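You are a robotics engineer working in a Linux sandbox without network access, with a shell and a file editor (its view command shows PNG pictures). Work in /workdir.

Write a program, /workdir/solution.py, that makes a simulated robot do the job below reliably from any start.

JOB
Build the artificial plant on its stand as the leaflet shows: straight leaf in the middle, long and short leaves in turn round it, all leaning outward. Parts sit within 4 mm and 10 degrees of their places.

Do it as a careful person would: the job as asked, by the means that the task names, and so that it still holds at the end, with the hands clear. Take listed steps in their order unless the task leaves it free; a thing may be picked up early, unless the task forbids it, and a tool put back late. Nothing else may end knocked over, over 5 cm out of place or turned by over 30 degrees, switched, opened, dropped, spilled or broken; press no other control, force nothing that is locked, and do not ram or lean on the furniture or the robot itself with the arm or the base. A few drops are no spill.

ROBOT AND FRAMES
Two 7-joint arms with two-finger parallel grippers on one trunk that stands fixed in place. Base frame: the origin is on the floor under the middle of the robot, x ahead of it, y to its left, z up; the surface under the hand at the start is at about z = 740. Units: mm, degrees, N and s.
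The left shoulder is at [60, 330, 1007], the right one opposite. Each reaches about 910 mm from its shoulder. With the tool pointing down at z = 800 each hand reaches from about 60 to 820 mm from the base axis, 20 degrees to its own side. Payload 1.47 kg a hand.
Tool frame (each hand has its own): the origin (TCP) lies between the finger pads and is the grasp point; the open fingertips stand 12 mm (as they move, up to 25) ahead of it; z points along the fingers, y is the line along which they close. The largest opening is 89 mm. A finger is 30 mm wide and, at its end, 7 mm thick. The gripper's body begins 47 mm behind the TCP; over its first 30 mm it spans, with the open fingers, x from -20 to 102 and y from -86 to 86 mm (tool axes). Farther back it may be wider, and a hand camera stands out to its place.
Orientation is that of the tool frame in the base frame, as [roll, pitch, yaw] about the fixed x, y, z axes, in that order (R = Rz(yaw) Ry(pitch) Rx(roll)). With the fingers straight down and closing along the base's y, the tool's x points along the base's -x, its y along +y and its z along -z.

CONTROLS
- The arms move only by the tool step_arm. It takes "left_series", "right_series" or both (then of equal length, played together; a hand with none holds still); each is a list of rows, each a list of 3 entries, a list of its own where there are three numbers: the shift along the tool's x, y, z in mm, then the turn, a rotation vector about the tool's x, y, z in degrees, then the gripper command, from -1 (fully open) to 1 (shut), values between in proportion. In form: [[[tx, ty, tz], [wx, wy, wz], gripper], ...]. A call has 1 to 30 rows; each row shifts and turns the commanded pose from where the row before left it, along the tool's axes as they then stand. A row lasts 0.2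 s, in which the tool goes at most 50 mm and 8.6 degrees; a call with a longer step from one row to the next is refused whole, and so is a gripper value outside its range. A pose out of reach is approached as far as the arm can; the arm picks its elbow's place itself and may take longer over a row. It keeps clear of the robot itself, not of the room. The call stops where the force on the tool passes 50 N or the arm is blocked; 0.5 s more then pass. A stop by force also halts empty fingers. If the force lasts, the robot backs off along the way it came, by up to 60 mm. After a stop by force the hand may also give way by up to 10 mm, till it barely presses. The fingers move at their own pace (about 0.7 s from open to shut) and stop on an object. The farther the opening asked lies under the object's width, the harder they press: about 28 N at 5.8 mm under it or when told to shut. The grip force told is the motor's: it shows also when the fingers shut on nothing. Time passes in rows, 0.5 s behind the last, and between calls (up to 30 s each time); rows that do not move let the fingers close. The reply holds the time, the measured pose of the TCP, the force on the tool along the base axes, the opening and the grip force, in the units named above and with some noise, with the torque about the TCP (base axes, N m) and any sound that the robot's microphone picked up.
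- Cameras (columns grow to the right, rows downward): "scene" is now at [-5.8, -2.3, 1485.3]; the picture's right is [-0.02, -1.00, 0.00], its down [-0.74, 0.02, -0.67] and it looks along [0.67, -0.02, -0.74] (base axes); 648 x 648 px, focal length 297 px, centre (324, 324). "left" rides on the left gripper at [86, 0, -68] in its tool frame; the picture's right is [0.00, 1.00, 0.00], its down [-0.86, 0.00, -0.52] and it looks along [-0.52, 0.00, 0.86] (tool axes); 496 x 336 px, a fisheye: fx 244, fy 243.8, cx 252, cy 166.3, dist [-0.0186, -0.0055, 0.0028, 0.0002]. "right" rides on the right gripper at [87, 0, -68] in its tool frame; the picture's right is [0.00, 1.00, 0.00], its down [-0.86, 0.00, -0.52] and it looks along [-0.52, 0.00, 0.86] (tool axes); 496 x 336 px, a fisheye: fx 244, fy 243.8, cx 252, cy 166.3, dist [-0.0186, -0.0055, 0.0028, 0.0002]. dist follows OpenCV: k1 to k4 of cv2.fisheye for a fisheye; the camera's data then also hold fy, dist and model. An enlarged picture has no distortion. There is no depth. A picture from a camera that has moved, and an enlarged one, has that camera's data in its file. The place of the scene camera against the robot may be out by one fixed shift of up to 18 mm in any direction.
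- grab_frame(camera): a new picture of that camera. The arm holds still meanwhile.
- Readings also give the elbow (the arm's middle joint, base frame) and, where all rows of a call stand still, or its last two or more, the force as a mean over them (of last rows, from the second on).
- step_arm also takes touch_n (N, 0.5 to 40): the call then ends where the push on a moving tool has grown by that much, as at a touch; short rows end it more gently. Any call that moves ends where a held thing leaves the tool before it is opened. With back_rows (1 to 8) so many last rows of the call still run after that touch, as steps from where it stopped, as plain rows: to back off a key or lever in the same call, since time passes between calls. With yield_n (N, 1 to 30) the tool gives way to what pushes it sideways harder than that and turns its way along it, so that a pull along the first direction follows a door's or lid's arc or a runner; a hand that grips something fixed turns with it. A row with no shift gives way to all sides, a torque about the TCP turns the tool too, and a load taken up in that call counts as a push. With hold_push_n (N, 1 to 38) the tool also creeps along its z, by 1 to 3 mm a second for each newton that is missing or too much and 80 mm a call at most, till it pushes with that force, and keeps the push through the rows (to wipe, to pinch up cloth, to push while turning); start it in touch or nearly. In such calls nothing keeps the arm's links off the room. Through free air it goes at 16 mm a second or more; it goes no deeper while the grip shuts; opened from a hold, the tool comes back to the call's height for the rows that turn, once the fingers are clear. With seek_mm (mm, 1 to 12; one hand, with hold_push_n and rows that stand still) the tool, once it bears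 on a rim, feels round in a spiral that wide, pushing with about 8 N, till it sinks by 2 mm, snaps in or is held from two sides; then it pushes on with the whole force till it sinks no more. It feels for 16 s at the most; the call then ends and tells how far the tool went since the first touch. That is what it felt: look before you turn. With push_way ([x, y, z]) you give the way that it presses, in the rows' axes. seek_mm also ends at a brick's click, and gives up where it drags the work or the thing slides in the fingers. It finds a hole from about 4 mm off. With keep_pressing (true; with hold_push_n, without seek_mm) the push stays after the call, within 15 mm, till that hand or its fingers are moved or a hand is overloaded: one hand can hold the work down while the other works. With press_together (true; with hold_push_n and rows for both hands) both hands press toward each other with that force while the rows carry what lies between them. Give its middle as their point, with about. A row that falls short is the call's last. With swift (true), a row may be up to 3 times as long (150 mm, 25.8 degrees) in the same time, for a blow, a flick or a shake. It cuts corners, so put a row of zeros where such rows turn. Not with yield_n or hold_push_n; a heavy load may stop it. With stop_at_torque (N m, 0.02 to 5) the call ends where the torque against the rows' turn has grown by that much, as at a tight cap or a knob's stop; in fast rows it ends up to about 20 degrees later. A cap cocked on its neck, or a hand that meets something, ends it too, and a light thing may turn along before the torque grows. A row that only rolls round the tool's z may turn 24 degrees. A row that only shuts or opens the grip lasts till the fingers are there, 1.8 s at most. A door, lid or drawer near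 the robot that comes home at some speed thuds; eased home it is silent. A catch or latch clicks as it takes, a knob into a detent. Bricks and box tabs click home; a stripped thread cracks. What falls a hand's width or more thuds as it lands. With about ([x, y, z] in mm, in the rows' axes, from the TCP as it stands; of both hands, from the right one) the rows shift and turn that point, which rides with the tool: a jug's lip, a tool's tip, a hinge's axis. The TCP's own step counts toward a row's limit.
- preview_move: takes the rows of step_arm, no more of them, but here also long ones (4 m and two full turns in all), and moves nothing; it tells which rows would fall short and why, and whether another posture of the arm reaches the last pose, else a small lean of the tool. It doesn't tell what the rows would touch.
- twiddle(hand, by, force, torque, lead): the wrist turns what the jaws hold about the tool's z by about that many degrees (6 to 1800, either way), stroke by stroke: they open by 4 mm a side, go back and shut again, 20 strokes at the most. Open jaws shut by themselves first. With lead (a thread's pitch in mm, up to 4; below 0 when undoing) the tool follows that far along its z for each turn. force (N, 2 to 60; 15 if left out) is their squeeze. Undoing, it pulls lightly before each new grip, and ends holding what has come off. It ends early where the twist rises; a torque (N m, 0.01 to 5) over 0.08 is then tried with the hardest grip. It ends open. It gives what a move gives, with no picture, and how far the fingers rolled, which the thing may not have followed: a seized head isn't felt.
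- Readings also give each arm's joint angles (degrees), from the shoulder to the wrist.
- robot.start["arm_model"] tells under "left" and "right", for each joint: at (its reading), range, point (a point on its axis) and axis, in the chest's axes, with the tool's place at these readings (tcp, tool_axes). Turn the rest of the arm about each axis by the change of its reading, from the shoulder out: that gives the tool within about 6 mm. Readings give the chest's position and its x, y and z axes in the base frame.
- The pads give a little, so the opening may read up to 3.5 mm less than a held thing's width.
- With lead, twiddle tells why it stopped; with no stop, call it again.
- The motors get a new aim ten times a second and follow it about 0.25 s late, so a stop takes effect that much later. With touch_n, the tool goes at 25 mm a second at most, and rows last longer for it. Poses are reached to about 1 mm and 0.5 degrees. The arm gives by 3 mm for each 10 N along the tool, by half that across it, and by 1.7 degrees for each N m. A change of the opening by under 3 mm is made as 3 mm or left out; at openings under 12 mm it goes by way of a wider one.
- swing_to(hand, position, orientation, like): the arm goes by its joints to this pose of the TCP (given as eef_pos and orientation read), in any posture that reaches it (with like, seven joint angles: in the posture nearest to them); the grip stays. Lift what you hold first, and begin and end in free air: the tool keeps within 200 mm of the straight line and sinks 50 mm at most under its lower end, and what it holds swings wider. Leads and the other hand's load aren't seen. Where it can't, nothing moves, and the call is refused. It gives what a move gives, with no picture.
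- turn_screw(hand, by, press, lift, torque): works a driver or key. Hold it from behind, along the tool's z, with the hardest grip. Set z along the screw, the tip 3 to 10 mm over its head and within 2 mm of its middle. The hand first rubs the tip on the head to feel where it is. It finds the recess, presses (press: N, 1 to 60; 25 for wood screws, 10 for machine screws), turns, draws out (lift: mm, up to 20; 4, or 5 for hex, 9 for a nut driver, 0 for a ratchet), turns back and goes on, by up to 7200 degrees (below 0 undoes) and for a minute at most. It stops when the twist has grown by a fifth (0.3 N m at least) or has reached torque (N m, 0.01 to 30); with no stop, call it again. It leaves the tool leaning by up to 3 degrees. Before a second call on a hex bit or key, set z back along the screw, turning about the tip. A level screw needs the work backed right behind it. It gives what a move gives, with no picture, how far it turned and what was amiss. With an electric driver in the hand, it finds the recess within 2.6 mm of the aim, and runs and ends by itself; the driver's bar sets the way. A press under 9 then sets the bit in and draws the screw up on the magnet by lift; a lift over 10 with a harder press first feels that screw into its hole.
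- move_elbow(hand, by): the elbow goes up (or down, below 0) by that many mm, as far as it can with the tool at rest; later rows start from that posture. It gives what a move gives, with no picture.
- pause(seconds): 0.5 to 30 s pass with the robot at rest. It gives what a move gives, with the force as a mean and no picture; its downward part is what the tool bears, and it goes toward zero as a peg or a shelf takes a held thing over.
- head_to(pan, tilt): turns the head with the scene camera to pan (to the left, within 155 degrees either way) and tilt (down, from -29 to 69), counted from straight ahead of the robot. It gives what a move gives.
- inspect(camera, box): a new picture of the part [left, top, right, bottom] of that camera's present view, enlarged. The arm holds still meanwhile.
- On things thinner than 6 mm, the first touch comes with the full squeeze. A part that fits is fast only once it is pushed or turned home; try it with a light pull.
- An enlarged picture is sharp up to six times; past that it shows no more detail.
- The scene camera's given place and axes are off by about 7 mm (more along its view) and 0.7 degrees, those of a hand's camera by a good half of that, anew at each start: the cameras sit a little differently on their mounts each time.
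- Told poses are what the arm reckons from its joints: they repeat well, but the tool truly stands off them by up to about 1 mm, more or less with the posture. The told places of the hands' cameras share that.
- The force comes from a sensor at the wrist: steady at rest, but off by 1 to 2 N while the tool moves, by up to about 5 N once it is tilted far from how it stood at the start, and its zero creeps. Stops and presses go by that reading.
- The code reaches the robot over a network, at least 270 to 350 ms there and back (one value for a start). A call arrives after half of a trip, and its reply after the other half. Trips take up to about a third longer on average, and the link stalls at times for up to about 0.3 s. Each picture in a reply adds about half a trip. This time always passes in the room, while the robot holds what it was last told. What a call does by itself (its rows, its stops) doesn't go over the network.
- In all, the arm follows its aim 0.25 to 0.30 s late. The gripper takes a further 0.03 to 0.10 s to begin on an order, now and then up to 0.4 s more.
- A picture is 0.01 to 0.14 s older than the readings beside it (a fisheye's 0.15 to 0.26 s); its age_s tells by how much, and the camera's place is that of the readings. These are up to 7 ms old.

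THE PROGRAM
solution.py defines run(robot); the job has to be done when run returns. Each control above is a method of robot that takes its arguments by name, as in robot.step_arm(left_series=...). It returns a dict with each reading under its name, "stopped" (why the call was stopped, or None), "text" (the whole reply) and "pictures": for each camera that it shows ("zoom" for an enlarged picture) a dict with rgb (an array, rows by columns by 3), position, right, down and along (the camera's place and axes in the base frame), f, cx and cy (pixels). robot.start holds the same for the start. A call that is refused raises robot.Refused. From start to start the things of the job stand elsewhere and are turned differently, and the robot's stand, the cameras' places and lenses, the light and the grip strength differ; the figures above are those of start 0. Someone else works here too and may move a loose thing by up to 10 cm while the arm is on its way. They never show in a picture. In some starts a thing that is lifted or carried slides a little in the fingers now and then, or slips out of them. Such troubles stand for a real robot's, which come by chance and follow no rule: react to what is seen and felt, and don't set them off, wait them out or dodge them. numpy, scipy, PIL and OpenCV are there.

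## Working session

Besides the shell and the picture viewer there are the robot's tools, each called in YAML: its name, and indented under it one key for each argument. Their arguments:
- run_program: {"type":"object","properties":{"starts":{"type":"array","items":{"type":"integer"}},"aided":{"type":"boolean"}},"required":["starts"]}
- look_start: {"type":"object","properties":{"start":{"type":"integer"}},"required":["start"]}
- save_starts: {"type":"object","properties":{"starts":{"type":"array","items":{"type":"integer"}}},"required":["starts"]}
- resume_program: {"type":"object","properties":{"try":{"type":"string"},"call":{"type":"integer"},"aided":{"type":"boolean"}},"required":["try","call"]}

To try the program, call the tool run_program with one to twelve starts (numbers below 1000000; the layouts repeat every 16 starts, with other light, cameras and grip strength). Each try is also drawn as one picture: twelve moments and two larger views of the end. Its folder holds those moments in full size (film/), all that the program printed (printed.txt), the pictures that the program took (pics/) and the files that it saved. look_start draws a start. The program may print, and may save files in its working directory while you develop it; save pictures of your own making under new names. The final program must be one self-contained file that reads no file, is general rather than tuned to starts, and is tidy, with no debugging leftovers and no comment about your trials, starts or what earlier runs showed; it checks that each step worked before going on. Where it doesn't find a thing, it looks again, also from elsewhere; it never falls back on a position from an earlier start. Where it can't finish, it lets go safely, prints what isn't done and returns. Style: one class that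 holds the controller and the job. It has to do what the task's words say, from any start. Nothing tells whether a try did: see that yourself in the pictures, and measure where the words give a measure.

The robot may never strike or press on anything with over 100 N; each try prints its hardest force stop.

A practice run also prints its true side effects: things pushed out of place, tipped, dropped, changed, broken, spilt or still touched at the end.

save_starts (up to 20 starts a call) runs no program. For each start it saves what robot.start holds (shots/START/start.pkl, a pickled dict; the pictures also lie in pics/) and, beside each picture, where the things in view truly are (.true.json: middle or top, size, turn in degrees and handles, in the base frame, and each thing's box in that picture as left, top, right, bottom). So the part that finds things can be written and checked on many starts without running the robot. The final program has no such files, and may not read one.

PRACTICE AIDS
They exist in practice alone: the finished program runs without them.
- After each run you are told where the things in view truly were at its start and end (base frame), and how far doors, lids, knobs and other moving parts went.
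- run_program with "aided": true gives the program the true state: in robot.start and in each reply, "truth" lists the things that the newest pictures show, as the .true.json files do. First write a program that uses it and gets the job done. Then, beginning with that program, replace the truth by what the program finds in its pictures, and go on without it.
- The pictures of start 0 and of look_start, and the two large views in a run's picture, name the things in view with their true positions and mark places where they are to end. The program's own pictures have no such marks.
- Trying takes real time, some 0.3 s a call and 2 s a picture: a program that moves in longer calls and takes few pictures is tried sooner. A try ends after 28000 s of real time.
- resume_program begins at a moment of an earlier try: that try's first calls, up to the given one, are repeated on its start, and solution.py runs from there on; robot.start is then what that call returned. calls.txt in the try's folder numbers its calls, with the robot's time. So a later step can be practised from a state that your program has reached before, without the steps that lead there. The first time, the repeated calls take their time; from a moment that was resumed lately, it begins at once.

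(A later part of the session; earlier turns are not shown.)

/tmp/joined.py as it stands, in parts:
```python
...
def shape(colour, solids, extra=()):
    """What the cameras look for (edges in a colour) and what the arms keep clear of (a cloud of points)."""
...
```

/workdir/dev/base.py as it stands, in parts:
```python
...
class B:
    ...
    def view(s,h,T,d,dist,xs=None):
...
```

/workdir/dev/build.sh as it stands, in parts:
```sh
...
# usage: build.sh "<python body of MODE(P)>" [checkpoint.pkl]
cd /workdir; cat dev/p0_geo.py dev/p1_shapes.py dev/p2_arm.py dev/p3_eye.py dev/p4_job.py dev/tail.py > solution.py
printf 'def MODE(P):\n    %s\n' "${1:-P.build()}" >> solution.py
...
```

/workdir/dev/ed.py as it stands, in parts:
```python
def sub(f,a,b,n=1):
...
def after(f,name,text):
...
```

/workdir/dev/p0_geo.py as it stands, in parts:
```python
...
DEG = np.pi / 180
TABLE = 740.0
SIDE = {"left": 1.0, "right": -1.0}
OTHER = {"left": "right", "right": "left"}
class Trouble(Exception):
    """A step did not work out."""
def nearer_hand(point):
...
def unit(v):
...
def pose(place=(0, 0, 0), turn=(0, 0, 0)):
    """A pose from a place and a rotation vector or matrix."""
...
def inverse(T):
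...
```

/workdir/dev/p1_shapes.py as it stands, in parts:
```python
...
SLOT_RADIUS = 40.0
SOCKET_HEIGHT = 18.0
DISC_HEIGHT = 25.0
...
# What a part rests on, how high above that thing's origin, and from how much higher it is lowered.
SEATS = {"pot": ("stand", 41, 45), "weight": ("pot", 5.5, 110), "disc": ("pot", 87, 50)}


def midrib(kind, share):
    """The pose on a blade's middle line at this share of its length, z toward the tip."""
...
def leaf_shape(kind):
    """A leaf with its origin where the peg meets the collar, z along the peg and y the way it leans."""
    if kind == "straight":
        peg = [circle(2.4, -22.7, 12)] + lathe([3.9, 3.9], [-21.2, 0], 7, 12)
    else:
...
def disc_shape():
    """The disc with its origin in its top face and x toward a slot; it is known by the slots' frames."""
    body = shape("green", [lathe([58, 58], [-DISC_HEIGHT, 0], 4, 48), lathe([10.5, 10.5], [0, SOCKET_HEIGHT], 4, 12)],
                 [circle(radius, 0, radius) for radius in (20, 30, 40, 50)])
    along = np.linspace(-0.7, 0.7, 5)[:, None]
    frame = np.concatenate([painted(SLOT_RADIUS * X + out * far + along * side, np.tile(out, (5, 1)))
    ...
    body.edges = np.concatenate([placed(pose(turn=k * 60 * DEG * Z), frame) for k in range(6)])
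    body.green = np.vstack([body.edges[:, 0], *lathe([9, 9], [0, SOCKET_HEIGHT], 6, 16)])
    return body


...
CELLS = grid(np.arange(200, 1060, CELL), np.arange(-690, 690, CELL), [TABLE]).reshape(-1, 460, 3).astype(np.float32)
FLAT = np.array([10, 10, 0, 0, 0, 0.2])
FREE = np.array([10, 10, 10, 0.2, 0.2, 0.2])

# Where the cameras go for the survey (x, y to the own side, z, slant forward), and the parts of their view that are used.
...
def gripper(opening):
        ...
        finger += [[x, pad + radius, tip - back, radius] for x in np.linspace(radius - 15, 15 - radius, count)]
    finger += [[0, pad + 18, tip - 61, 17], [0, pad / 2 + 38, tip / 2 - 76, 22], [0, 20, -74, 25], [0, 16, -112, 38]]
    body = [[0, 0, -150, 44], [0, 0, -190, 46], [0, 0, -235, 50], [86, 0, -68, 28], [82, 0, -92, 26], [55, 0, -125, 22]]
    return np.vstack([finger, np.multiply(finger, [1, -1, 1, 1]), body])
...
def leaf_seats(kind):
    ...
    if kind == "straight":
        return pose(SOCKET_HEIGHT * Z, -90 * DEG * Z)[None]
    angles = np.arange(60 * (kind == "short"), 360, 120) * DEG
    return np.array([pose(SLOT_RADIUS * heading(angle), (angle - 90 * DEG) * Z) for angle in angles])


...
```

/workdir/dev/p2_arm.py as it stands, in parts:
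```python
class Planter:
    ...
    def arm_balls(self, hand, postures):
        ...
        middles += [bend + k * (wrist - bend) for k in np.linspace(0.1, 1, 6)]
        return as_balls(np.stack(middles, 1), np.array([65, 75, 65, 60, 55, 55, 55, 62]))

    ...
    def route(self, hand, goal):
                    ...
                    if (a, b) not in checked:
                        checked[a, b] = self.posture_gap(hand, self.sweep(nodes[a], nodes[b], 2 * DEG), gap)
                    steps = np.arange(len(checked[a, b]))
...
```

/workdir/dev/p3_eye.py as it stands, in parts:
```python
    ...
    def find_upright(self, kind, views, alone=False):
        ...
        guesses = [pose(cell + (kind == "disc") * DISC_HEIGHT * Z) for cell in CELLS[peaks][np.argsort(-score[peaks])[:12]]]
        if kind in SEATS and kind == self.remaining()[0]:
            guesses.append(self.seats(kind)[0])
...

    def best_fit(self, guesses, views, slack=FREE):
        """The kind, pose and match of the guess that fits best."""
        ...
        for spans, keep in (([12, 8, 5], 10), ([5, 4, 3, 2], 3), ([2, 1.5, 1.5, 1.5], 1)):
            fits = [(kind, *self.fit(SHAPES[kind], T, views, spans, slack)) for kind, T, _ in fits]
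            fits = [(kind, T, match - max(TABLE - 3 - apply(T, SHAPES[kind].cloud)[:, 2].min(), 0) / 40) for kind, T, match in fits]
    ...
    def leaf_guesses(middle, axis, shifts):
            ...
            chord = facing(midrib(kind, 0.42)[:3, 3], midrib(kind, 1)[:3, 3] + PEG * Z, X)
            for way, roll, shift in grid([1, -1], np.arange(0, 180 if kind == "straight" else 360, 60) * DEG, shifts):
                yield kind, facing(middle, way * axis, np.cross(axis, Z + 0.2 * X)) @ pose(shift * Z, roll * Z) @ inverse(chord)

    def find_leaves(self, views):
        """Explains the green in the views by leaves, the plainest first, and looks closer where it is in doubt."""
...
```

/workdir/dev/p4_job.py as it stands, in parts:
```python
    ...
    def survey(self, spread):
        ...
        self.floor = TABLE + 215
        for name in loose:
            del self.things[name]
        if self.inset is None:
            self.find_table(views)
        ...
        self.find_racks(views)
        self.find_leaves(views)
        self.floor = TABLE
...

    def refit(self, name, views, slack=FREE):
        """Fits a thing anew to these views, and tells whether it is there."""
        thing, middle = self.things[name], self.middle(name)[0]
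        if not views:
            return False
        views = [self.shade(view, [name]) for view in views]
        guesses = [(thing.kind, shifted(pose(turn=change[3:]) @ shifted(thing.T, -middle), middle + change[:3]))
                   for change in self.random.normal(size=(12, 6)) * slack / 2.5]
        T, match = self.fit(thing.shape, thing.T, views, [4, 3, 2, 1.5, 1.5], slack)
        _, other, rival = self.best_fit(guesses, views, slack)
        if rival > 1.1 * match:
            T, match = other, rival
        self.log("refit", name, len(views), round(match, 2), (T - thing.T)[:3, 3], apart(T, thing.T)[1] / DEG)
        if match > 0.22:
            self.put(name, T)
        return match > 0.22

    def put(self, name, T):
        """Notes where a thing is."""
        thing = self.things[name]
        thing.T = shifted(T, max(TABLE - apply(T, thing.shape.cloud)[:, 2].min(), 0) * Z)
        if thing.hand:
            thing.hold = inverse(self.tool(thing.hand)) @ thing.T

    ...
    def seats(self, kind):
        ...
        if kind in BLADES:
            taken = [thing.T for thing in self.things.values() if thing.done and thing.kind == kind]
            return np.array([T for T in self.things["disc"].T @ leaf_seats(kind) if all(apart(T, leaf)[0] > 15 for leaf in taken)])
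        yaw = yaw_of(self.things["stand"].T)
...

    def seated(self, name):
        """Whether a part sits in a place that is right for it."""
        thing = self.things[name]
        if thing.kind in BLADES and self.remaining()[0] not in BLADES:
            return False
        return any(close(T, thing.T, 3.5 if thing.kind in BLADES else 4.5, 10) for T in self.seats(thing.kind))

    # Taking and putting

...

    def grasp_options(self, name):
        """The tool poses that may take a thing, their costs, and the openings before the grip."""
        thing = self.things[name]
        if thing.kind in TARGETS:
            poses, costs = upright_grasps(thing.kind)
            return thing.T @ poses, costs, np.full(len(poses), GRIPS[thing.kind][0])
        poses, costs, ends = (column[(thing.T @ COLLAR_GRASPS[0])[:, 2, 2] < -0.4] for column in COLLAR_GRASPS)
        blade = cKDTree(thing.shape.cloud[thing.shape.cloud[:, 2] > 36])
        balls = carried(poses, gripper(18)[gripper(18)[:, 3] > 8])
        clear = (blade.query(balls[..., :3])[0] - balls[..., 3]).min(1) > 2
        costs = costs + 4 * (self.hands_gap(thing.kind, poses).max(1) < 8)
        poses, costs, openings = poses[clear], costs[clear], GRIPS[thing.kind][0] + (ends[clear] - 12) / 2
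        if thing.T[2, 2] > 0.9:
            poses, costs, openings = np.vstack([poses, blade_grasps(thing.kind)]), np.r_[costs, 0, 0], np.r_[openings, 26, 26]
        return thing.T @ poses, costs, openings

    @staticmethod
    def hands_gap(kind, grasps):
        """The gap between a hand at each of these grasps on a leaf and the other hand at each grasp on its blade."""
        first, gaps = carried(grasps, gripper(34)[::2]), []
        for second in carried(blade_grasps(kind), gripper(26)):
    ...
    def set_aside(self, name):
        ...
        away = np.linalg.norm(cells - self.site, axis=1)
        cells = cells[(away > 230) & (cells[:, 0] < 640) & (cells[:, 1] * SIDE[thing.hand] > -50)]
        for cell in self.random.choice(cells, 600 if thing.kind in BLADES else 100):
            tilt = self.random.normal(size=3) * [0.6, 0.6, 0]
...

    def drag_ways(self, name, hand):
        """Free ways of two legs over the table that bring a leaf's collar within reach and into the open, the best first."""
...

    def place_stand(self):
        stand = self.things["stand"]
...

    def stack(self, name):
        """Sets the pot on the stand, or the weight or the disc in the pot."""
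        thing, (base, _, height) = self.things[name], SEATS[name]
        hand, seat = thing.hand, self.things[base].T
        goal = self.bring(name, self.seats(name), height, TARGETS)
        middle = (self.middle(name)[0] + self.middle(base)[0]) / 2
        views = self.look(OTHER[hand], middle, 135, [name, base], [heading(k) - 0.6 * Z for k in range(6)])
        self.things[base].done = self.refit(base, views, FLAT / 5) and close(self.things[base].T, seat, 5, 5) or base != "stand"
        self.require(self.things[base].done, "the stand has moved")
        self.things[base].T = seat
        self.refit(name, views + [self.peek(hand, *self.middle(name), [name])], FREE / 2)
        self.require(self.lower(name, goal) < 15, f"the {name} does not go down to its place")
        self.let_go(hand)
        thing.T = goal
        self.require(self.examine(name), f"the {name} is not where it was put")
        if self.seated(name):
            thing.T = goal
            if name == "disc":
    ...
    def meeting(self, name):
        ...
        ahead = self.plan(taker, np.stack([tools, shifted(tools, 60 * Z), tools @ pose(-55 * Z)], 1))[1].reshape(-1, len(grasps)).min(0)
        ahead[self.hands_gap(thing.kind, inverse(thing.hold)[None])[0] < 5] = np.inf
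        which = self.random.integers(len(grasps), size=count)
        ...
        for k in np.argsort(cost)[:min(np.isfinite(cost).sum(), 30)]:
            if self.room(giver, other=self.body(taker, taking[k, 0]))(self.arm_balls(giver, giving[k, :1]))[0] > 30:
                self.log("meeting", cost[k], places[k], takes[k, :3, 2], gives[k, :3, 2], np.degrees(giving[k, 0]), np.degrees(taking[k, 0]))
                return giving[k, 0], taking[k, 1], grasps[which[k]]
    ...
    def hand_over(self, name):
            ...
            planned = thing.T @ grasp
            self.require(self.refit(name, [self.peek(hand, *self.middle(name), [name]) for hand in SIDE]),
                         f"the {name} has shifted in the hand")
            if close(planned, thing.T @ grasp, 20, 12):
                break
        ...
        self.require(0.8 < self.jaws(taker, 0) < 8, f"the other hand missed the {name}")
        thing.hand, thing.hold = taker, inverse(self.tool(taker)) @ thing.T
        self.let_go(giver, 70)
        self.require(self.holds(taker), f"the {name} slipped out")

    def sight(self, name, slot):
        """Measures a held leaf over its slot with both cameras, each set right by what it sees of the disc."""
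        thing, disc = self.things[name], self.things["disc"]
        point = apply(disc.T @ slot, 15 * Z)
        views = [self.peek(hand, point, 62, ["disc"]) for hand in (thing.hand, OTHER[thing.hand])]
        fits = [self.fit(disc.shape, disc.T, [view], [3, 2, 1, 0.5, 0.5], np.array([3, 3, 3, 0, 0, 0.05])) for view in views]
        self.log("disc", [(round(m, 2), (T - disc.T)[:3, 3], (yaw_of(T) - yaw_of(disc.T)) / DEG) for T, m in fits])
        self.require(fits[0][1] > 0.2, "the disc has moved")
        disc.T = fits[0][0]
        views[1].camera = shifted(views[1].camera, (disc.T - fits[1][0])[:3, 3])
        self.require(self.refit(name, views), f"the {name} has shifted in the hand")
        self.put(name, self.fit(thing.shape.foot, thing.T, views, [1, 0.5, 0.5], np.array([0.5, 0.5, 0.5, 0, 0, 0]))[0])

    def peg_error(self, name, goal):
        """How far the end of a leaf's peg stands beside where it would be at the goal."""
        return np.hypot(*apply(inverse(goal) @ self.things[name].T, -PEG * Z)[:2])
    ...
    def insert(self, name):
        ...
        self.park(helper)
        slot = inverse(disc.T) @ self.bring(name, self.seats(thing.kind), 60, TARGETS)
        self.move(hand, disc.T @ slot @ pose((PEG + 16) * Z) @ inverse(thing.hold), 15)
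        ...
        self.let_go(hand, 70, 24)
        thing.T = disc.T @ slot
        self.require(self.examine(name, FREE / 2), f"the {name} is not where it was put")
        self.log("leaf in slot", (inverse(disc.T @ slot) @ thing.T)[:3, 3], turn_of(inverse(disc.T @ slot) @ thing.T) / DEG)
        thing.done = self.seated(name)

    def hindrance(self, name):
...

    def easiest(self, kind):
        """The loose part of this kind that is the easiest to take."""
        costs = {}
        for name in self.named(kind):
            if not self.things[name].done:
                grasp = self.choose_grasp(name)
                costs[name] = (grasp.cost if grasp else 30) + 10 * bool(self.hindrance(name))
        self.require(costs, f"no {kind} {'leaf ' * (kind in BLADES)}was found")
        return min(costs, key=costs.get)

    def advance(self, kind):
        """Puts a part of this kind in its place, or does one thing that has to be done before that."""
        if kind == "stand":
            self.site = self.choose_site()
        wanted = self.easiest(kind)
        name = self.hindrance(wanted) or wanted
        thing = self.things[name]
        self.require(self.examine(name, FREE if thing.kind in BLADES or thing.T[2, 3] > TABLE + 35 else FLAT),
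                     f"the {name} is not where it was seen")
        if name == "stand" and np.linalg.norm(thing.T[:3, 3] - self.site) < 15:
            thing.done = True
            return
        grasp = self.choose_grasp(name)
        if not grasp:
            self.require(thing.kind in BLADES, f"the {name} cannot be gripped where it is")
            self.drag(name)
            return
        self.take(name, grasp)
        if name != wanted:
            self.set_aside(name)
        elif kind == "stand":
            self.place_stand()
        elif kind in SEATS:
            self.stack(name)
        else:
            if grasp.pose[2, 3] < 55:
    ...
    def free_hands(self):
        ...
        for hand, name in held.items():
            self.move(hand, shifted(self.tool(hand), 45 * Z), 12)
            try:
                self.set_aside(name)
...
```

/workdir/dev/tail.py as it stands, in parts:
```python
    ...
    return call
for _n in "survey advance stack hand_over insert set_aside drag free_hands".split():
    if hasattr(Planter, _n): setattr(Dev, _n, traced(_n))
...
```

View /tmp/s.png

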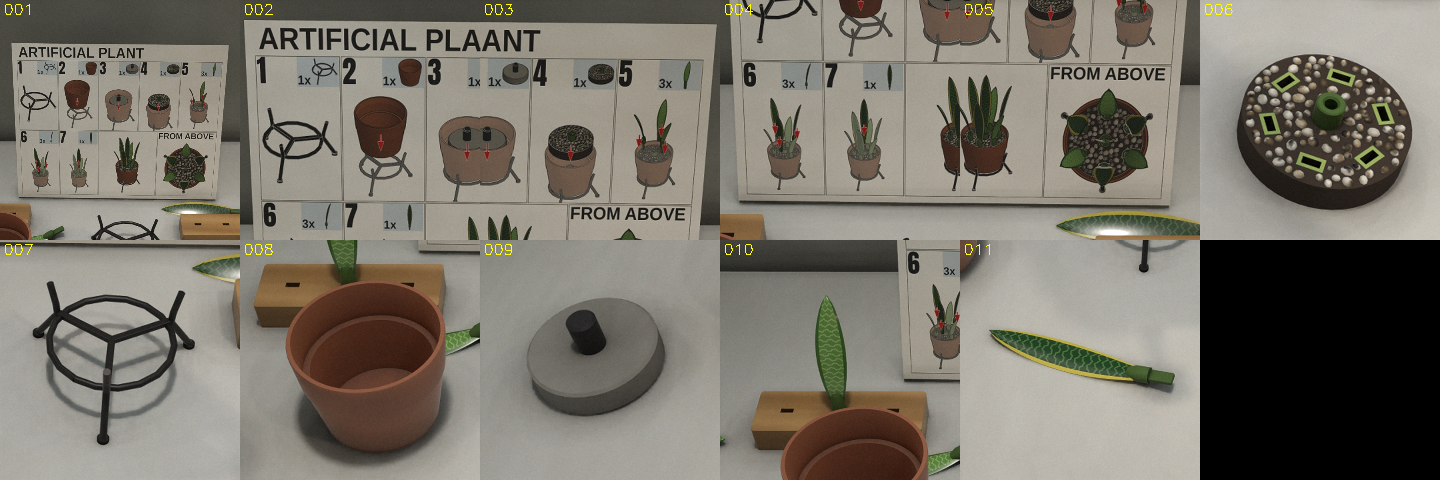

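```bash
cd /workdir; python - <<'F'
import cv2
im=cv2.imread('runs/003_start2/pics/005_zoom.png'); print(im.shape); h=im.shape[0]
c=im[int(h*.33):int(h*.85),int(h*.33):int(h*.9)]
c=cv2.resize(c,None,fx=2.4,fy=2.4,interpolation=cv2.INTER_CUBIC); cv2.imwrite('/tmp/s.png',(255*(c/255.)**.7).astype('uint8'))
F
```

```text
(648, 648, 3)
```

View /tmp/s.png

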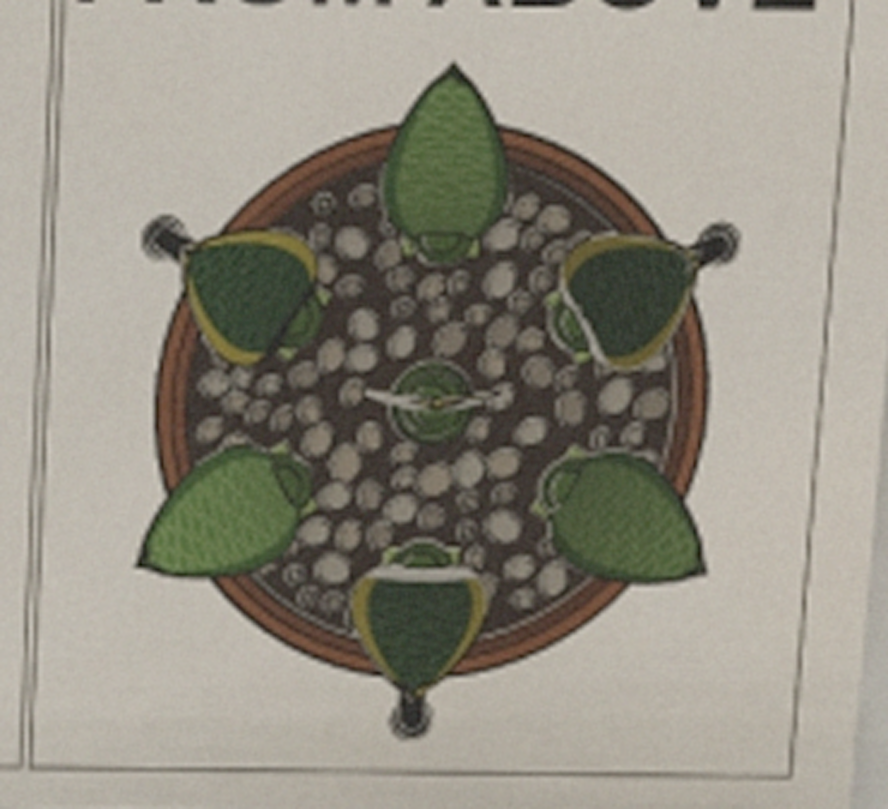

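```bash
cd /workdir; grep -h TROUBLE runs/015_*/log.txt | sed 's/[0-9]//g' | sort | uniq -c; grep -h "^  #" runs/015_*/log.txt | grep -v "shot\|touch" | sed 's/.*\] //' | grep "[a-z]" | sed 's/[0-9.]\+/N/g' | sort | uniq -c | sort -rn | head -12; dev/lg 015_start1 all | sed -n '/@ 1048/,/@ 1060/p' | cut -c1-190
```

```text
      6 TROUBLE the disc has moved
      1 TROUBLE the fingers met something on their way to the long leaf 
      1 TROUBLE the long leaf  is not where it was seen
      1 TROUBLE the long leaf  was not brought to its place
      1 TROUBLE the other hand met something
      7 TROUBLE the short leaf  is not where it was seen
      7 TROUBLE the straight leaf  was not brought to its place
     63 stopped in row N (left hand): the force on the tool changed by as much as was asked; the commanded pose now lies on the row's line, as far along as the tool got
     22 stopped in row N (right hand): the force on the tool changed by as much as was asked; the commanded pose now lies on the row's line, as far along as the tool got
      2 stopped in row N (right hand): the force on the tool changed by as much as was asked (hand on the other arm); the commanded pose now lies on the row's line, as far along as the tool got
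      1 stopped in row N (right hand): the held thing left the tool; the commanded pose is now the measured one
      1 stopped in row N (right hand): the arm was blocked (forearm on something outside); the commanded pose is now the measured one
      1 stopped in row N (left hand): the force on the tool passed its limit at N N (the readings are from after the stop); the commanded pose is now the measured one
== advance [long] @ 1048
 #1049 step l 6 [468.8 261.4 968.4] [ 0 6 10 108 -3 86 -98] w 20.0 F [ 0.6 -1.1 0.1] off 0.40 0.10 
 #1050 shot 295 left
 #1051 step l 12 [412.8 425. 929.9] [-22 -4 -12 130 31 76 -97] w 20.0 F [-0.6 0.3 0.9] off 0.76 0.30 
 #1052 shot 296 left
refit long leaf 3 2 0.68 [-0.5 0.3 -1.1] 2.79
grasp long leaf 3 right 1.54 29.00 [-0.3 0.4 -0.9] [ 56.6 56.5 0. 62.1 36.6 53.5 -88.8]
 #1053 step l 11 [ 329.4 499. 1149.6] [-33 -28 1 113 0 95 -32] w 20.0 F [-0.2 -0.9 -0.1] off 1.23 0.28 
 #1054 step r 1 [ 329.8 -500. 1150.2] [-31 -28 -1 113 0 95 -32] w 28.7 F [-1.2 -0.9 -0.2] 
 #1055 step r 30 [524. 184.6 962.2] [ 20 40 30 72 9 59 -66] w 28.7 F [-1. -0.6 -0.4] 
 #1056 step r 9 [369.2 352.4 866.9] [ 39 58 35 63 4 49 -73] w 28.7 F [-0.5 -0.9 -0.6] off 2.25 0.34 
 #1057 step r 6 [387.2 334.4 821.8] [ 38 61 32 63 2 48 -74] w 28.7 F [-0.3 -0.9 -0.5] off 0.63 0.44 
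 #1058 shot 297 right
refit long leaf 3 1 0.63 [ 0.1 -1.5 0. ] 0.08
 #1059 step r 1 [380.3 343.3 801.9] [ 40 63 32 62 2 47 -74] w 28.7 F [-0.5 -1. 0. ] off 1.36 0.12 
 #1060 step r 15 T [383.5 355. 799.2] [ 42 65 31 59 1 46 -73] w 28.7 F [-1.2 -0.5 0.2] stopped in row 11 (right hand): the arm was blocked (forearm on something outside); the commanded pose 
TROUBLE the fingers met something on their way to the long leaf 3
== free_hands [] @ 1060
```

```bash
cd /workdir; cp -r dev /tmp/dev_ctx3; cat > /tmp/e.py <<'F'
exec(open('/workdir/dev/ed.py').read())
f='p1_shapes.py'
sub(f,'SOCKET_HEIGHT = 18.0','SOCKET_HEIGHT = 17.0')
sub(f,'''"disc": ("pot", 87, 50)}
''','''"disc": ("pot", 87, 50)}
# From how high above its place a leaf comes down between the others.
ENTRY = {"short": 60, "long": 135, "straight": 175}
''')
sub(f,'''    body = shape("green", [lathe([58, 58], [-DISC_HEIGHT, 0], 4, 48), lathe([10.5, 10.5], [0, SOCKET_HEIGHT], 4, 12)],
                 [circle(radius, 0, radius) for radius in (20, 30, 40, 50)])
''','''    socket = lathe([10.2, 10.2], [0, SOCKET_HEIGHT], 6, 24)
    body = shape("green", [lathe([58, 58], [-DISC_HEIGHT, 0], 4, 48), socket], [circle(radius, 0, radius) for radius in (20, 30, 40, 50)])
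''')
sub(f,'''    body.green = np.vstack([body.edges[:, 0], *lathe([9, 9], [0, SOCKET_HEIGHT], 6, 16)])
''','''    body.green = np.vstack([body.edges[:, 0], *lathe([9, 9], [0, SOCKET_HEIGHT], 6, 16)])
    body.mouths = SimpleNamespace(colour="green", edges=np.concatenate([body.edges, loft(socket)]))
''')
sub(f,'''FLAT = np.array([10, 10, 0, 0, 0, 0.2])
FREE = np.array([10, 10, 10, 0.2, 0.2, 0.2])
''','''# How readily a fit shifts and turns a thing: on the table, anywhere, or with its blade between the pads (in the tool's axes).
FLAT = np.array([10, 10, 0, 0, 0, 0.2])
FREE = np.array([10, 10, 10, 0.2, 0.2, 0.2])
PINCHED = np.array([5, 0.7, 5, 0.03, 0.15, 0.003])
''')
sub(f,'''[0, 20, -74, 25], [0, 16, -112, 38]]
    body = [[0, 0, -150, 44], [0, 0, -190, 46], [0, 0, -235, 50],''','''[0, 20, -74, 25], [0, 21, -108, 39], [0, 18, -145, 40]]
    body = [[0, 0, -175, 48], [0, 0, -205, 50], [0, 0, -240, 52],''')
sub(f,'''        return pose(SOCKET_HEIGHT * Z, -90 * DEG * Z)[None]
    angles = np.arange(60 * (kind == "short"), 360, 120) * DEG
    return np.array([pose(SLOT_RADIUS * heading(angle), (angle - 90 * DEG) * Z) for angle in angles])
'''.join(['    if kind == "straight":\n','']),'''    return np.array([pose(SOCKET_HEIGHT * Z if kind == "straight" else SLOT_RADIUS * heading(angle), (angle - 90 * DEG) * Z)
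                     for angle in np.arange(60 * (kind == "short"), 360, 120) * DEG])
''')
f='p2_arm.py'
sub(f,'np.array([65, 75, 65, 60, 55, 55, 55, 62])','np.array([75, 110, 100, 88, 76, 68, 62, 62])')
sub(f,'self.sweep(nodes[a], nodes[b], 2 * DEG)','self.sweep(nodes[a], nodes[b], 1.2 * DEG)')
f='p3_eye.py'
put(f,'fit','''
    def fit(self, shape, T, views, spans, slack, frame=None):
        """The pose near T at which the shape's outline lies on the pictures' borders, and how much of it does."""
        for span in spans:
            edges, axes = placed(T, shape.edges), pose(T[:3, 3]) if frame is None else frame
            found = np.vstack([self.borders(view, shape.colour, edges, span) for view in views])
            points, ways = apply(inverse(axes), found[:, :3]), found[:, 3:6] @ axes[:3, :3]
            offsets, contrast, searched = found[:, 6:].T
            J = np.hstack([ways, np.cross(points, ways)]) * slack / searched[:, None]
            offsets, change = offsets / searched, np.zeros(6)
            for _ in range(3):
                weights = contrast ** 2 / (1 + (5 * (offsets - J @ change)) ** 2)
                change = np.linalg.solve(J.T @ (J * weights[:, None]) + np.eye(6) / 4, J.T @ (weights * offsets))
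            T = moved(T, axes, change * slack)
        return T, (contrast * np.exp(-(3 * offsets) ** 2)).sum() / (len(offsets) + 15)
''')
after('p0_geo.py','shifted','''
def moved(T, frame, change):
    """A pose after a shift along a frame's axes and a turn about them."""
    return frame @ pose(change[:3], change[3:]) @ inverse(frame) @ T
''')
sub(f,'def best_fit(self, guesses, views, slack=FREE):','def best_fit(self, guesses, views, slack=FREE, frame=None):')
sub(f,'views, spans, slack)) for kind','views, spans, slack, frame)) for kind')
sub(f,'np.arange(0, 180 if kind == "straight" else 360, 60) * DEG','np.arange(0, 360, 60) * DEG')
put(f,'find_leaves','''
    def enter_leaf(self, kind, T, views):
        """Notes a leaf, and gives a function that rids points of those that it accounts for in these views."""
        name = next(name for name in (f"{kind} leaf {k}" for k in (1, 2, 3)) if name not in self.things)
        self.enter(name, kind, T)
        rays = [(view.camera[:3, 3], cKDTree(unit(self.cloud(name) - view.camera[:3, 3]))) for view in views]
        return lambda points: points[np.mean([tree.query(unit(points - eye))[0] < 0.012 for eye, tree in rays], 0) < 0.45]

    def find_leaves(self, views, earlier):
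        """Explains the green in the views by leaves: the plain ones first, then others by closer looks, then the rest."""
        points = self.green_space([self.shade(view, ()) for view in views])
        for least, shifts, looks in ((0.56, [0], 0), (0.56, [-35, 0, 35], 2), (0.42, [-35, 0, 35], 0)):
            untried = points
            for _ in range(6 if looks else 12):
                if len(untried) < 30 or not set(BLADES) & set(self.missing()):
                    break
                run = self.streak(untried)
                middle = untried[run].mean(0)
                axis = np.linalg.svd(untried[run] - middle, full_matrices=False)[2][0]
                if looks and run.sum() > 60:
                    views = views + self.look_round(middle, 130, count=looks, distance=330)
                near = self.showing([self.shade(view, ()) for view in self.showing(views, middle, 6)], middle, 5)
                guesses = [*self.leaf_guesses(middle, axis, shifts),
                           *[(leaf.kind, leaf.T) for leaf in earlier if np.linalg.norm(apply(leaf.T, 60 * Z) - middle) < 80]]
                kind, T, match = self.best_fit(guesses, near) if near else (None, None, 0)
                self.log("leaf", least, looks, len(untried), run.sum(), middle.round(), axis.round(2), len(near), kind, round(match, 2))
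                if match > least and kind in self.missing():
                    points, untried = map(self.enter_leaf(kind, T, near), (points, untried))
                else:
                    untried = untried[~run]
''')
f='p4_job.py'
sub(f,'''        for name in loose:
            del self.things[name]
        if self.inset''','''        leaves = [thing for thing in map(self.things.pop, loose) if thing.kind in BLADES]
        if self.inset''')
sub(f,'self.find_leaves(views)','self.find_leaves(views, leaves)')
put(f,'refit','''
    def refit(self, name, views, slack=FREE):
        """Fits a thing anew to these views, and tells whether it is there."""
        if not views:
            return False
        thing, views = self.things[name], [self.shade(view, [name]) for view in views]
        frame = self.tool(thing.hand) if thing.hand else pose(self.middle(name)[0])
        guesses = [(thing.kind, moved(thing.T, frame, change)) for change in self.random.normal(size=(12, 6)) * slack / 2.5]
        T, match = self.fit(thing.shape, thing.T, views, [4, 3, 2, 1.5, 1.5], slack, frame)
        _, other, rival = self.best_fit(guesses, views, slack, frame)
        if rival > 1.1 * match:
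            T, match = other, rival
        self.log("refit", name, len(views), round(match, 2), (T - thing.T)[:3, 3], apart(T, thing.T)[1] / DEG)
        if match > 0.22:
            self.put(name, T)
        return match > 0.22
''')
put(f,'examine','''
    def examine(self, name):
        """Looks at a part closely from two sides, and notes where it is and whether it sits in its place."""
        thing, (middle, radius) = self.things[name], self.middle(name)
        loose_leaf = thing.kind in BLADES and not self.seated(name)
        views = self.look_round(middle, radius + (50 if loose_leaf else 15), [name])
        if loose_leaf:
            self.find_leaves(views, [self.things.pop(name)])
            there = name in self.things
        else:
            there = self.refit(name, views, FREE / 2 if thing.T[2, 3] > TABLE + 35 else FLAT)
        self.require(there, f"the {name} is not where it was thought to be")
        if self.seated(name) and name in SEATS:
            thing.T = self.seats(name)[0]
            if name == "disc":
                self.calibrate(220)
            else:
                self.refit(name, views, FLAT / 5 * [1, 1, 0, 0, 0, 0])
        self.things[name].done = self.seated(name)
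''')
sub(f,'''            taken = [thing.T for thing in self.things.values() if thing.done and thing.kind == kind]
''','''            taken = [thing.T for thing in self.things.values() if thing.done and thing.kind == kind]
''')
put(f,'seated','''
    def seated(self, name):
        """Whether a part sits in a place that is right for it, on all that belongs under it."""
        thing, due = self.things[name], self.remaining()[0]
        if thing.kind != due and not (thing.kind in BLADES and due in BLADES):
            return False
        return any(close(T, thing.T, {"stand": 15, "pot": 4.5}.get(name, 3.5), 10) for T in self.seats(thing.kind))
''')
put(f,'grasp_options','''
    def grasp_options(self, name):
        """The tool poses that may take a thing, their costs, and the openings before the grip."""
        thing = self.things[name]
        if thing.kind in TARGETS:
            poses, costs = upright_grasps(thing.kind)
            return thing.T @ poses, costs, np.full(len(poses), GRIPS[thing.kind][0])
        poses, costs, ends = (column[(thing.T @ COLLAR_GRASPS[0])[:, 2, 2] < -0.4] for column in COLLAR_GRASPS)
        blade = cKDTree(thing.shape.cloud[thing.shape.cloud[:, 2] > 36])
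        balls = carried(poses, gripper(18)[gripper(18)[:, 3] > 8])
        clear = (blade.query(balls[..., :3])[0] - balls[..., 3]).min(1) > 2
        poses, openings = poses[clear], GRIPS[thing.kind][0] + (ends[clear] - 12) / 2
        costs = costs[clear] + 4 * (self.hands_gap(thing.kind, poses).max(1) < 18)
        poses, costs, openings = np.vstack([poses, poses]), np.r_[costs, costs + 1.5], np.r_[openings, openings - 8]
        if thing.T[2, 2] > 0.9:
            poses, costs, openings = np.vstack([poses, blade_grasps(thing.kind)]), np.r_[costs, 0, 0], np.r_[openings, 26, 26]
        return thing.T @ poses, costs, openings
''')
sub(f,'carried(grasps, gripper(34)[::2]), []','carried(grasps, gripper(34)[gripper(34)[:, 3] > 6]), []')
sub(f,'''[0] < 5] = np.inf''','''[0] < 14] = np.inf''')
sub(f,'''            if self.room(giver, other=self.body(taker, taking[k, 0]))(self.arm_balls(giver, giving[k, :1]))[0] > 30:
''','''            pairs = [(giver, giving[k, 0]), (taker, taking[k, 0])]
            if all(self.room(hand, other=self.body(*other))(self.arm_balls(hand, posture[None]))[0] > 25
                   for (hand, posture), other in zip(pairs, pairs[::-1])):
''')
sub(f,'''        thing.hand, thing.hold = taker, inverse(self.tool(taker)) @ thing.T
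''','''        thing.hand, thing.hold = taker, inverse(grasp)
''')
sub(f,'''            self.require(self.refit(name, [self.peek(hand, *self.middle(name), [name]) for hand in SIDE]),
                         f"the {name} has shifted in the hand")
''','''            views = [self.peek(hand, *self.middle(name), [name]) for hand in SIDE]
            self.require(self.refit(name, views), f"the {name} has shifted in the hand")
            if thing.kind == "straight":
                fits = [self.fit(thing.shape, thing.T @ pose(turn=turn * Z), views, [3, 2, 1, 0.5, 0.5], FREE) for turn in (0, np.pi)]
                self.log("flip", [round(fit[1], 2) for fit in fits])
                self.put(name, max(fits, key=lambda each: each[1])[0])
                grasp = min(blade_grasps(thing.kind), key=lambda T: apart(thing.T @ T, planned)[1])
''')
put(f,'sight','''
    def sight(self, name, slot):
        """Measures a held leaf over its slot with both cameras, each set right by what it sees of the disc."""
        thing, disc = self.things[name], self.things["disc"]
        point = apply(disc.T @ slot, 15 * Z)
        views = [self.peek(hand, point, 62, ["disc"]) for hand in (thing.hand, OTHER[thing.hand])]
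        fits = [self.fit(disc.shape.mouths, disc.T, [view], [3, 2, 1, 0.5, 0.5], np.array([2, 2, 0, 0, 0, 0.005])) for view in views]
        self.log("disc", [(round(m, 2), (T - disc.T)[:3, 3], (yaw_of(T) - yaw_of(disc.T)) / DEG) for T, m in fits])
        self.require(max(match for _, match in fits) > 0.15, "the disc has moved")
        if all(match > 0.15 for _, match in fits):
            disc.T = fits[0][0]
            views[1].camera = shifted(views[1].camera, (disc.T - fits[1][0])[:3, 3])
        self.require(self.refit(name, views, PINCHED), f"the {name} has shifted in the hand")
        self.put(name, self.fit(thing.shape.foot, thing.T, views, [1, 0.5, 0.5], np.array([0.5, 0.5, 0.5, 0, 0, 0]))[0])
''')
sub(f,'self.seats(thing.kind), 60, TARGETS)','self.seats(thing.kind), ENTRY[thing.kind], TARGETS)')
sub(f,'''        thing.T = disc.T @ slot
        self.require(self.examine(name, FREE / 2), f"the {name} is not where it was put")
        self.log("leaf in slot", (inverse(disc.T @ slot) @ thing.T)[:3, 3], turn_of(inverse(disc.T @ slot) @ thing.T) / DEG)
        thing.done = self.seated(name)
''','''        thing.T = disc.T @ slot
''')
put(f,'stack','''
    def stack(self, name):
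        """Sets the pot on the stand, or the weight or the disc in the pot."""
        thing, (base, _, height) = self.things[name], SEATS[name]
        hand, seat = thing.hand, self.things[base].T
        goal = self.bring(name, self.seats(name), height, TARGETS)
        middle = (self.middle(name)[0] + self.middle(base)[0]) / 2
        views = self.look(OTHER[hand], middle, 135, [name, base], [heading(k) - 0.6 * Z for k in range(6)])
        if views and not (self.refit(base, views, FLAT / 5 * [1, 1, 0, 0, 0, 0]) and close(self.things[base].T, seat, 5, 5)):
            self.undo(base)
            raise Trouble(f"the {base} has moved")
        self.things[base].T = seat
        self.refit(name, views + [self.peek(hand, *self.middle(name), [name])], FREE / 2)
        self.require(self.lower(name, goal) < 15, f"the {name} does not go down to its place")
        self.let_go(hand)
        thing.T = goal
''')
after(f,'remaining','''
    def undo(self, kind):
        """Notes that the parts of this kind, and all that come after them, are no longer known to sit right."""
        for thing in self.things.values():
            thing.done &= thing.kind not in STEPS[STEPS.index(kind):]
''')
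put(f,'drag_ways','''
    def awkwardness(self, name, collars, axes):
        """How hard a leaf would be to grip with its collar at these places and its length along these axes."""
        others = cKDTree(np.vstack([self.cloud(other) for other in self.things if other != name]))
        shoulders = np.array([arm.points[0] for arm in self.arms.values()])
        rays = (collars - shoulders[:, None]) * [1, 1, 0]
        beyond = (np.linalg.norm(rays, axis=2) - 715 - 85 * (unit(rays) * axes).sum(2) ** 2).min(0)
        return np.maximum(beyond, 0) / 15 + np.maximum(60 - others.query(collars)[0], 0) / 6

    def strokes(self, name):
        """Strokes of a fingertip, from beside a leaf or from its blade against its collar, that make it easier to grip.

        Each is given as start, shift and the leaf's pose after it, the best first. The leaf's sliding is worked out
        in the table's plane, with complex numbers for points.
        """
        thing, count, gyration, thickness = self.things[name], 1500, 30.0, 9.0
        centre, cloud = apply(thing.T, midrib(thing.kind, 0.2)[:3, 3]), self.cloud(name)[::3]
        plane = np.array([1, 1j, 0])
        rim, length = (cloud - centre) @ plane, unit(thing.T[:3, 2] * [1, 1, 0])
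        around = self.random.choice(rim, count) + 40 * np.exp(7j * self.random.random(count))
        nearest = rim[abs(rim - around[:, None]).argmin(1)]
        on_blade = np.arange(count) < count // 10
        normals = np.where(on_blade, -length @ plane, nearest - around)
        ways = normals / abs(normals) * np.exp(1j * self.random.uniform(-0.8, 0.8, count))
        starts = np.where(on_blade, 0, nearest - ways * self.random.uniform(10, 35, count))
        passed = 1e3 * np.outer(on_blade, thing.shape.cloud[::3, 2] > 20)
        fixed = cKDTree(np.vstack([self.cloud(key) for key, other in self.things.items() if other.kind not in BLADES]))
        least = min(fixed.query(cloud[::5])[0].min() - 3, 8)
        shift, turn, free, found = 0 * starts, 1 + 0 * starts, np.ones(count, bool), []
        for step in range(1, 81):
            finger = (starts + 2 * step * ways - shift) / turn
            arm = rim[(abs(rim - finger[:, None]) + passed).argmin(1)]
            normal = (arm - finger) / abs(arm - finger)
            force = gyration ** 2 * ways / turn + arm * (ways / turn * arm.conj()).real
            force = normal * np.exp(1j * np.clip(np.angle(force / normal), -0.45, 0.45))
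            spin = (force * arm.conj()).imag / gyration ** 2
            amount = np.maximum(thickness - abs(arm - finger), 0) / np.maximum(((force + 1j * spin * arm) / normal).real, 0.5)
            shift, turn = shift + amount * force * turn, turn * np.exp(1j * amount * spin)
            if step % 5 == 0:
                poses = np.tile(np.eye(4), (count, 1, 1))
                poses[:, :3, :3] = Rotation.from_rotvec(np.outer(np.angle(turn), Z)).as_matrix()
                poses[:, :3, 3] = centre + level(shift)
                poses = poses @ shifted(thing.T, -centre)
                points = carried(poses, as_balls(thing.shape.cloud[::15], 0))[..., :3]
                free &= fixed.query(points, distance_upper_bound=10)[0].min(1) > least
                free &= ndimage.map_coordinates(self.inset, ((points - CELLS[0, 0])[..., :2] / CELL).T, order=0).min(0) > 15
                cost = self.awkwardness(name, poses[:, :3, 3], level(turn * (length @ plane))) + step / 40
                cost += 3 * np.exp(-np.linalg.norm(poses[:, :3, 3] - thing.T[:3, 3], axis=1) / 15)
                found.append((np.where(free, cost, np.inf), level(2 * step * ways), poses))
        costs, shifts, poses = (np.array(column) for column in zip(*found))
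        starts = np.where(on_blade[:, None], centre, centre * [1, 1, 0] + level(starts) + TABLE * Z)
        best = costs.argmin(0)
        return [(starts[k], shifts[best[k], k], poses[best[k], k]) for k in np.argsort(costs.min(0))[:np.isfinite(costs[0]).sum()]]

    def stroking(self, name, hand):
        """The best stroke that this hand can make: its posture over the start, the tool's pose there, the shift, the outcome."""
        thing, count = self.things[name], 60
        corners = grid([-15, 15], [-7, 7], [fingertip(0)])
        gap = self.room(hand, [name], self.body(OTHER[hand], self.rest[OTHER[hand]]), table=False)
        for start, shift, outcome in self.strokes(name)[:600]:
            ray = (start - self.arms[hand].points[0]) * [1, 1, 0]
            tilts = np.clip((np.linalg.norm(ray) - 680) / 4 + self.random.uniform(-12, 25, count), 0, 62) * DEG
            tools = np.array([facing(start, np.tan(tilt) * unit(unit(ray) + self.random.normal(size=3) * [0.2, 0.2, 0]) - Z,
                                     self.random.normal(size=3)) for tilt in tilts])
            tips = corners @ tools[:, :3, :3].swapaxes(1, 2)
            lowest = tips[..., 2].min(1)
            weights = np.exp((lowest[:, None] - tips[..., 2]) / 3)[..., None]
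            tools[:, :3, 3] -= (tips * weights).sum(1) / weights.sum(1) * [1, 1, 0] + np.outer(lowest, Z)
            tracks = np.stack([shifted(tools, by) for by in (45 * Z, 0 * Z, *np.linspace(shift / 6, shift, 6))], 1)
            balls = carried(tracks, gripper(0))
            own = self.cloud(name)[(thing.shape.cloud[:, 2] < 20) | (start[2] == TABLE)]
            clear = (cKDTree(own).query(balls[:, 1, :, :3])[0] - balls[:, 1, :, 3]).min(1) > 1
            clear &= (balls[:, 1, :, 2] - balls[:, 1, :, 3]).min(1) > TABLE - 0.5
            if clear.any():
                clear[clear] = gap(balls[clear]).min(1) > 2
            if clear.any():
                postures, strain = self.plan(hand, tracks[clear][:, [0, 1, -1]])
                k = np.argmin(strain + tilts[clear])
                if np.isfinite(strain[k]):
                    return postures[k, 0], tools[clear][k], shift, outcome
        raise Trouble(f"the {name} cannot be gripped or pushed where it lies")
''')
put(f,'drag','''
    def push(self, name):
        """Slides a leaf that cannot be gripped where it lies toward a place where it can."""
        hand = nearer_hand(self.middle(name)[0])
        posture, tool, shift, outcome = self.stroking(name, hand)
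        self.log("push", name, tool[:3, 3], shift, tool[:3, 2], (outcome - self.things[name].T)[:3, 3], np.degrees(posture))
        self.park(OTHER[hand])
        self.jaws(hand, 0)
        self.require(self.travel(hand, posture, shifted(tool, 45 * Z)), f"the way to the {name} is blocked")
        self.move(hand, shifted(tool, 15 * Z), 10)
        self.move(hand, shifted(tool, -8 * Z), 1.2, touch_n=3)
        self.move(hand, shifted(self.aim[hand], shift), 3, hold_push_n=3.5, push_way=(-tool[2, :3]).tolist())
        self.things[name].T = outcome
        self.move(hand, shifted(self.tool(hand), 45 * Z), 12)
        self.jaws(hand, 40)
''')
after('p0_geo.py','heading','''
def level(numbers):
    """Level vectors from complex numbers."""
    return np.stack([numbers.real, numbers.imag, 0 * numbers.real], -1)
''')
put(f,'easiest','''
    def easiest(self, kind):
        """The part of this kind that is the easiest to get into its place."""
        costs = {}
        for name in self.named(kind):
            if not self.things[name].done:
                grasp = self.choose_grasp(name)
                costs[name] = 0 if self.seated(name) else (grasp.cost if grasp else 30) + 10 * bool(self.hindrance(name))
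        self.require(costs, f"no {kind} {'leaf ' * (kind in BLADES)}was found")
        return min(costs, key=costs.get)
''')
put(f,'advance','''
    def advance(self, kind):
        """Puts a part of this kind in its place, or does one thing that has to be done before that."""
        if kind == "stand":
            self.site = self.choose_site()
        wanted = self.easiest(kind)
        name = wanted if self.seated(wanted) else self.hindrance(wanted) or wanted
        self.examine(name)
        if self.things[name].done:
            return
        grasp = self.choose_grasp(name)
        if not grasp:
            self.require(self.things[name].kind in BLADES, f"the {name} cannot be gripped where it is")
            self.push(name)
            return
        self.take(name, grasp)
        by_collar = kind in BLADES and grasp.pose[2, 3] < 55
        if name != wanted or by_collar and self.hands_gap(kind, grasp.pose[None]).max() < 18:
            self.set_aside(name)
            return
        if by_collar:
            self.hand_over(name)
        (self.insert if kind in BLADES else self.stack if kind in SEATS else self.place_stand)(name)
        self.examine(name)
''')
put(f,'place_stand','''
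    def place_stand(self, name):
        stand = self.things[name]
        goal = self.bring(name, self.seats(name), 30)
        self.lower(name, goal)
        self.let_go(stand.hand)
        stand.T = goal
''')
sub(f,'''        cells = cells[(away > 230) & (cells[:, 0] < 640) & (cells[:, 1] * SIDE[thing.hand] > -50)]
''','''        cells = cells[(away > 230) & (abs(cells[:, 0] - 530) < 110) & (abs(cells[:, 1] * SIDE[thing.hand] - 230) < 230)]
''')
sub(f,'''            self.move(hand, shifted(self.tool(hand), 45 * Z), 12)
            try:''','''            thing = self.things[name]
            over_plant = np.hypot(*(thing.T[:3, 3] - self.site)[:2]) < SITE_RADIUS and thing.T[2, 3] < TABLE + 260
            self.move(hand, shifted(self.tool(hand), (ENTRY.get(thing.kind, 70) if over_plant else 30) * Z), 12)
            try:''')
sub('tail.py','set_aside drag free_hands','set_aside push free_hands review')
F
python /tmp/e.py && dev/build.sh; grep -n "def leaf_seats" -A5 dev/p1_shapes.py
```

```text
1550 solution.py
168:def leaf_seats(kind):
169-    """The poses on the disc that are meant for leaves of this kind."""
170-    return np.array([pose(SOCKET_HEIGHT * Z if kind == "straight" else SLOT_RADIUS * heading(angle), (angle - 90 * DEG) * Z)
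171-                     for angle in np.arange(60 * (kind == "short"), 360, 120) * DEG])
172-
173-
```

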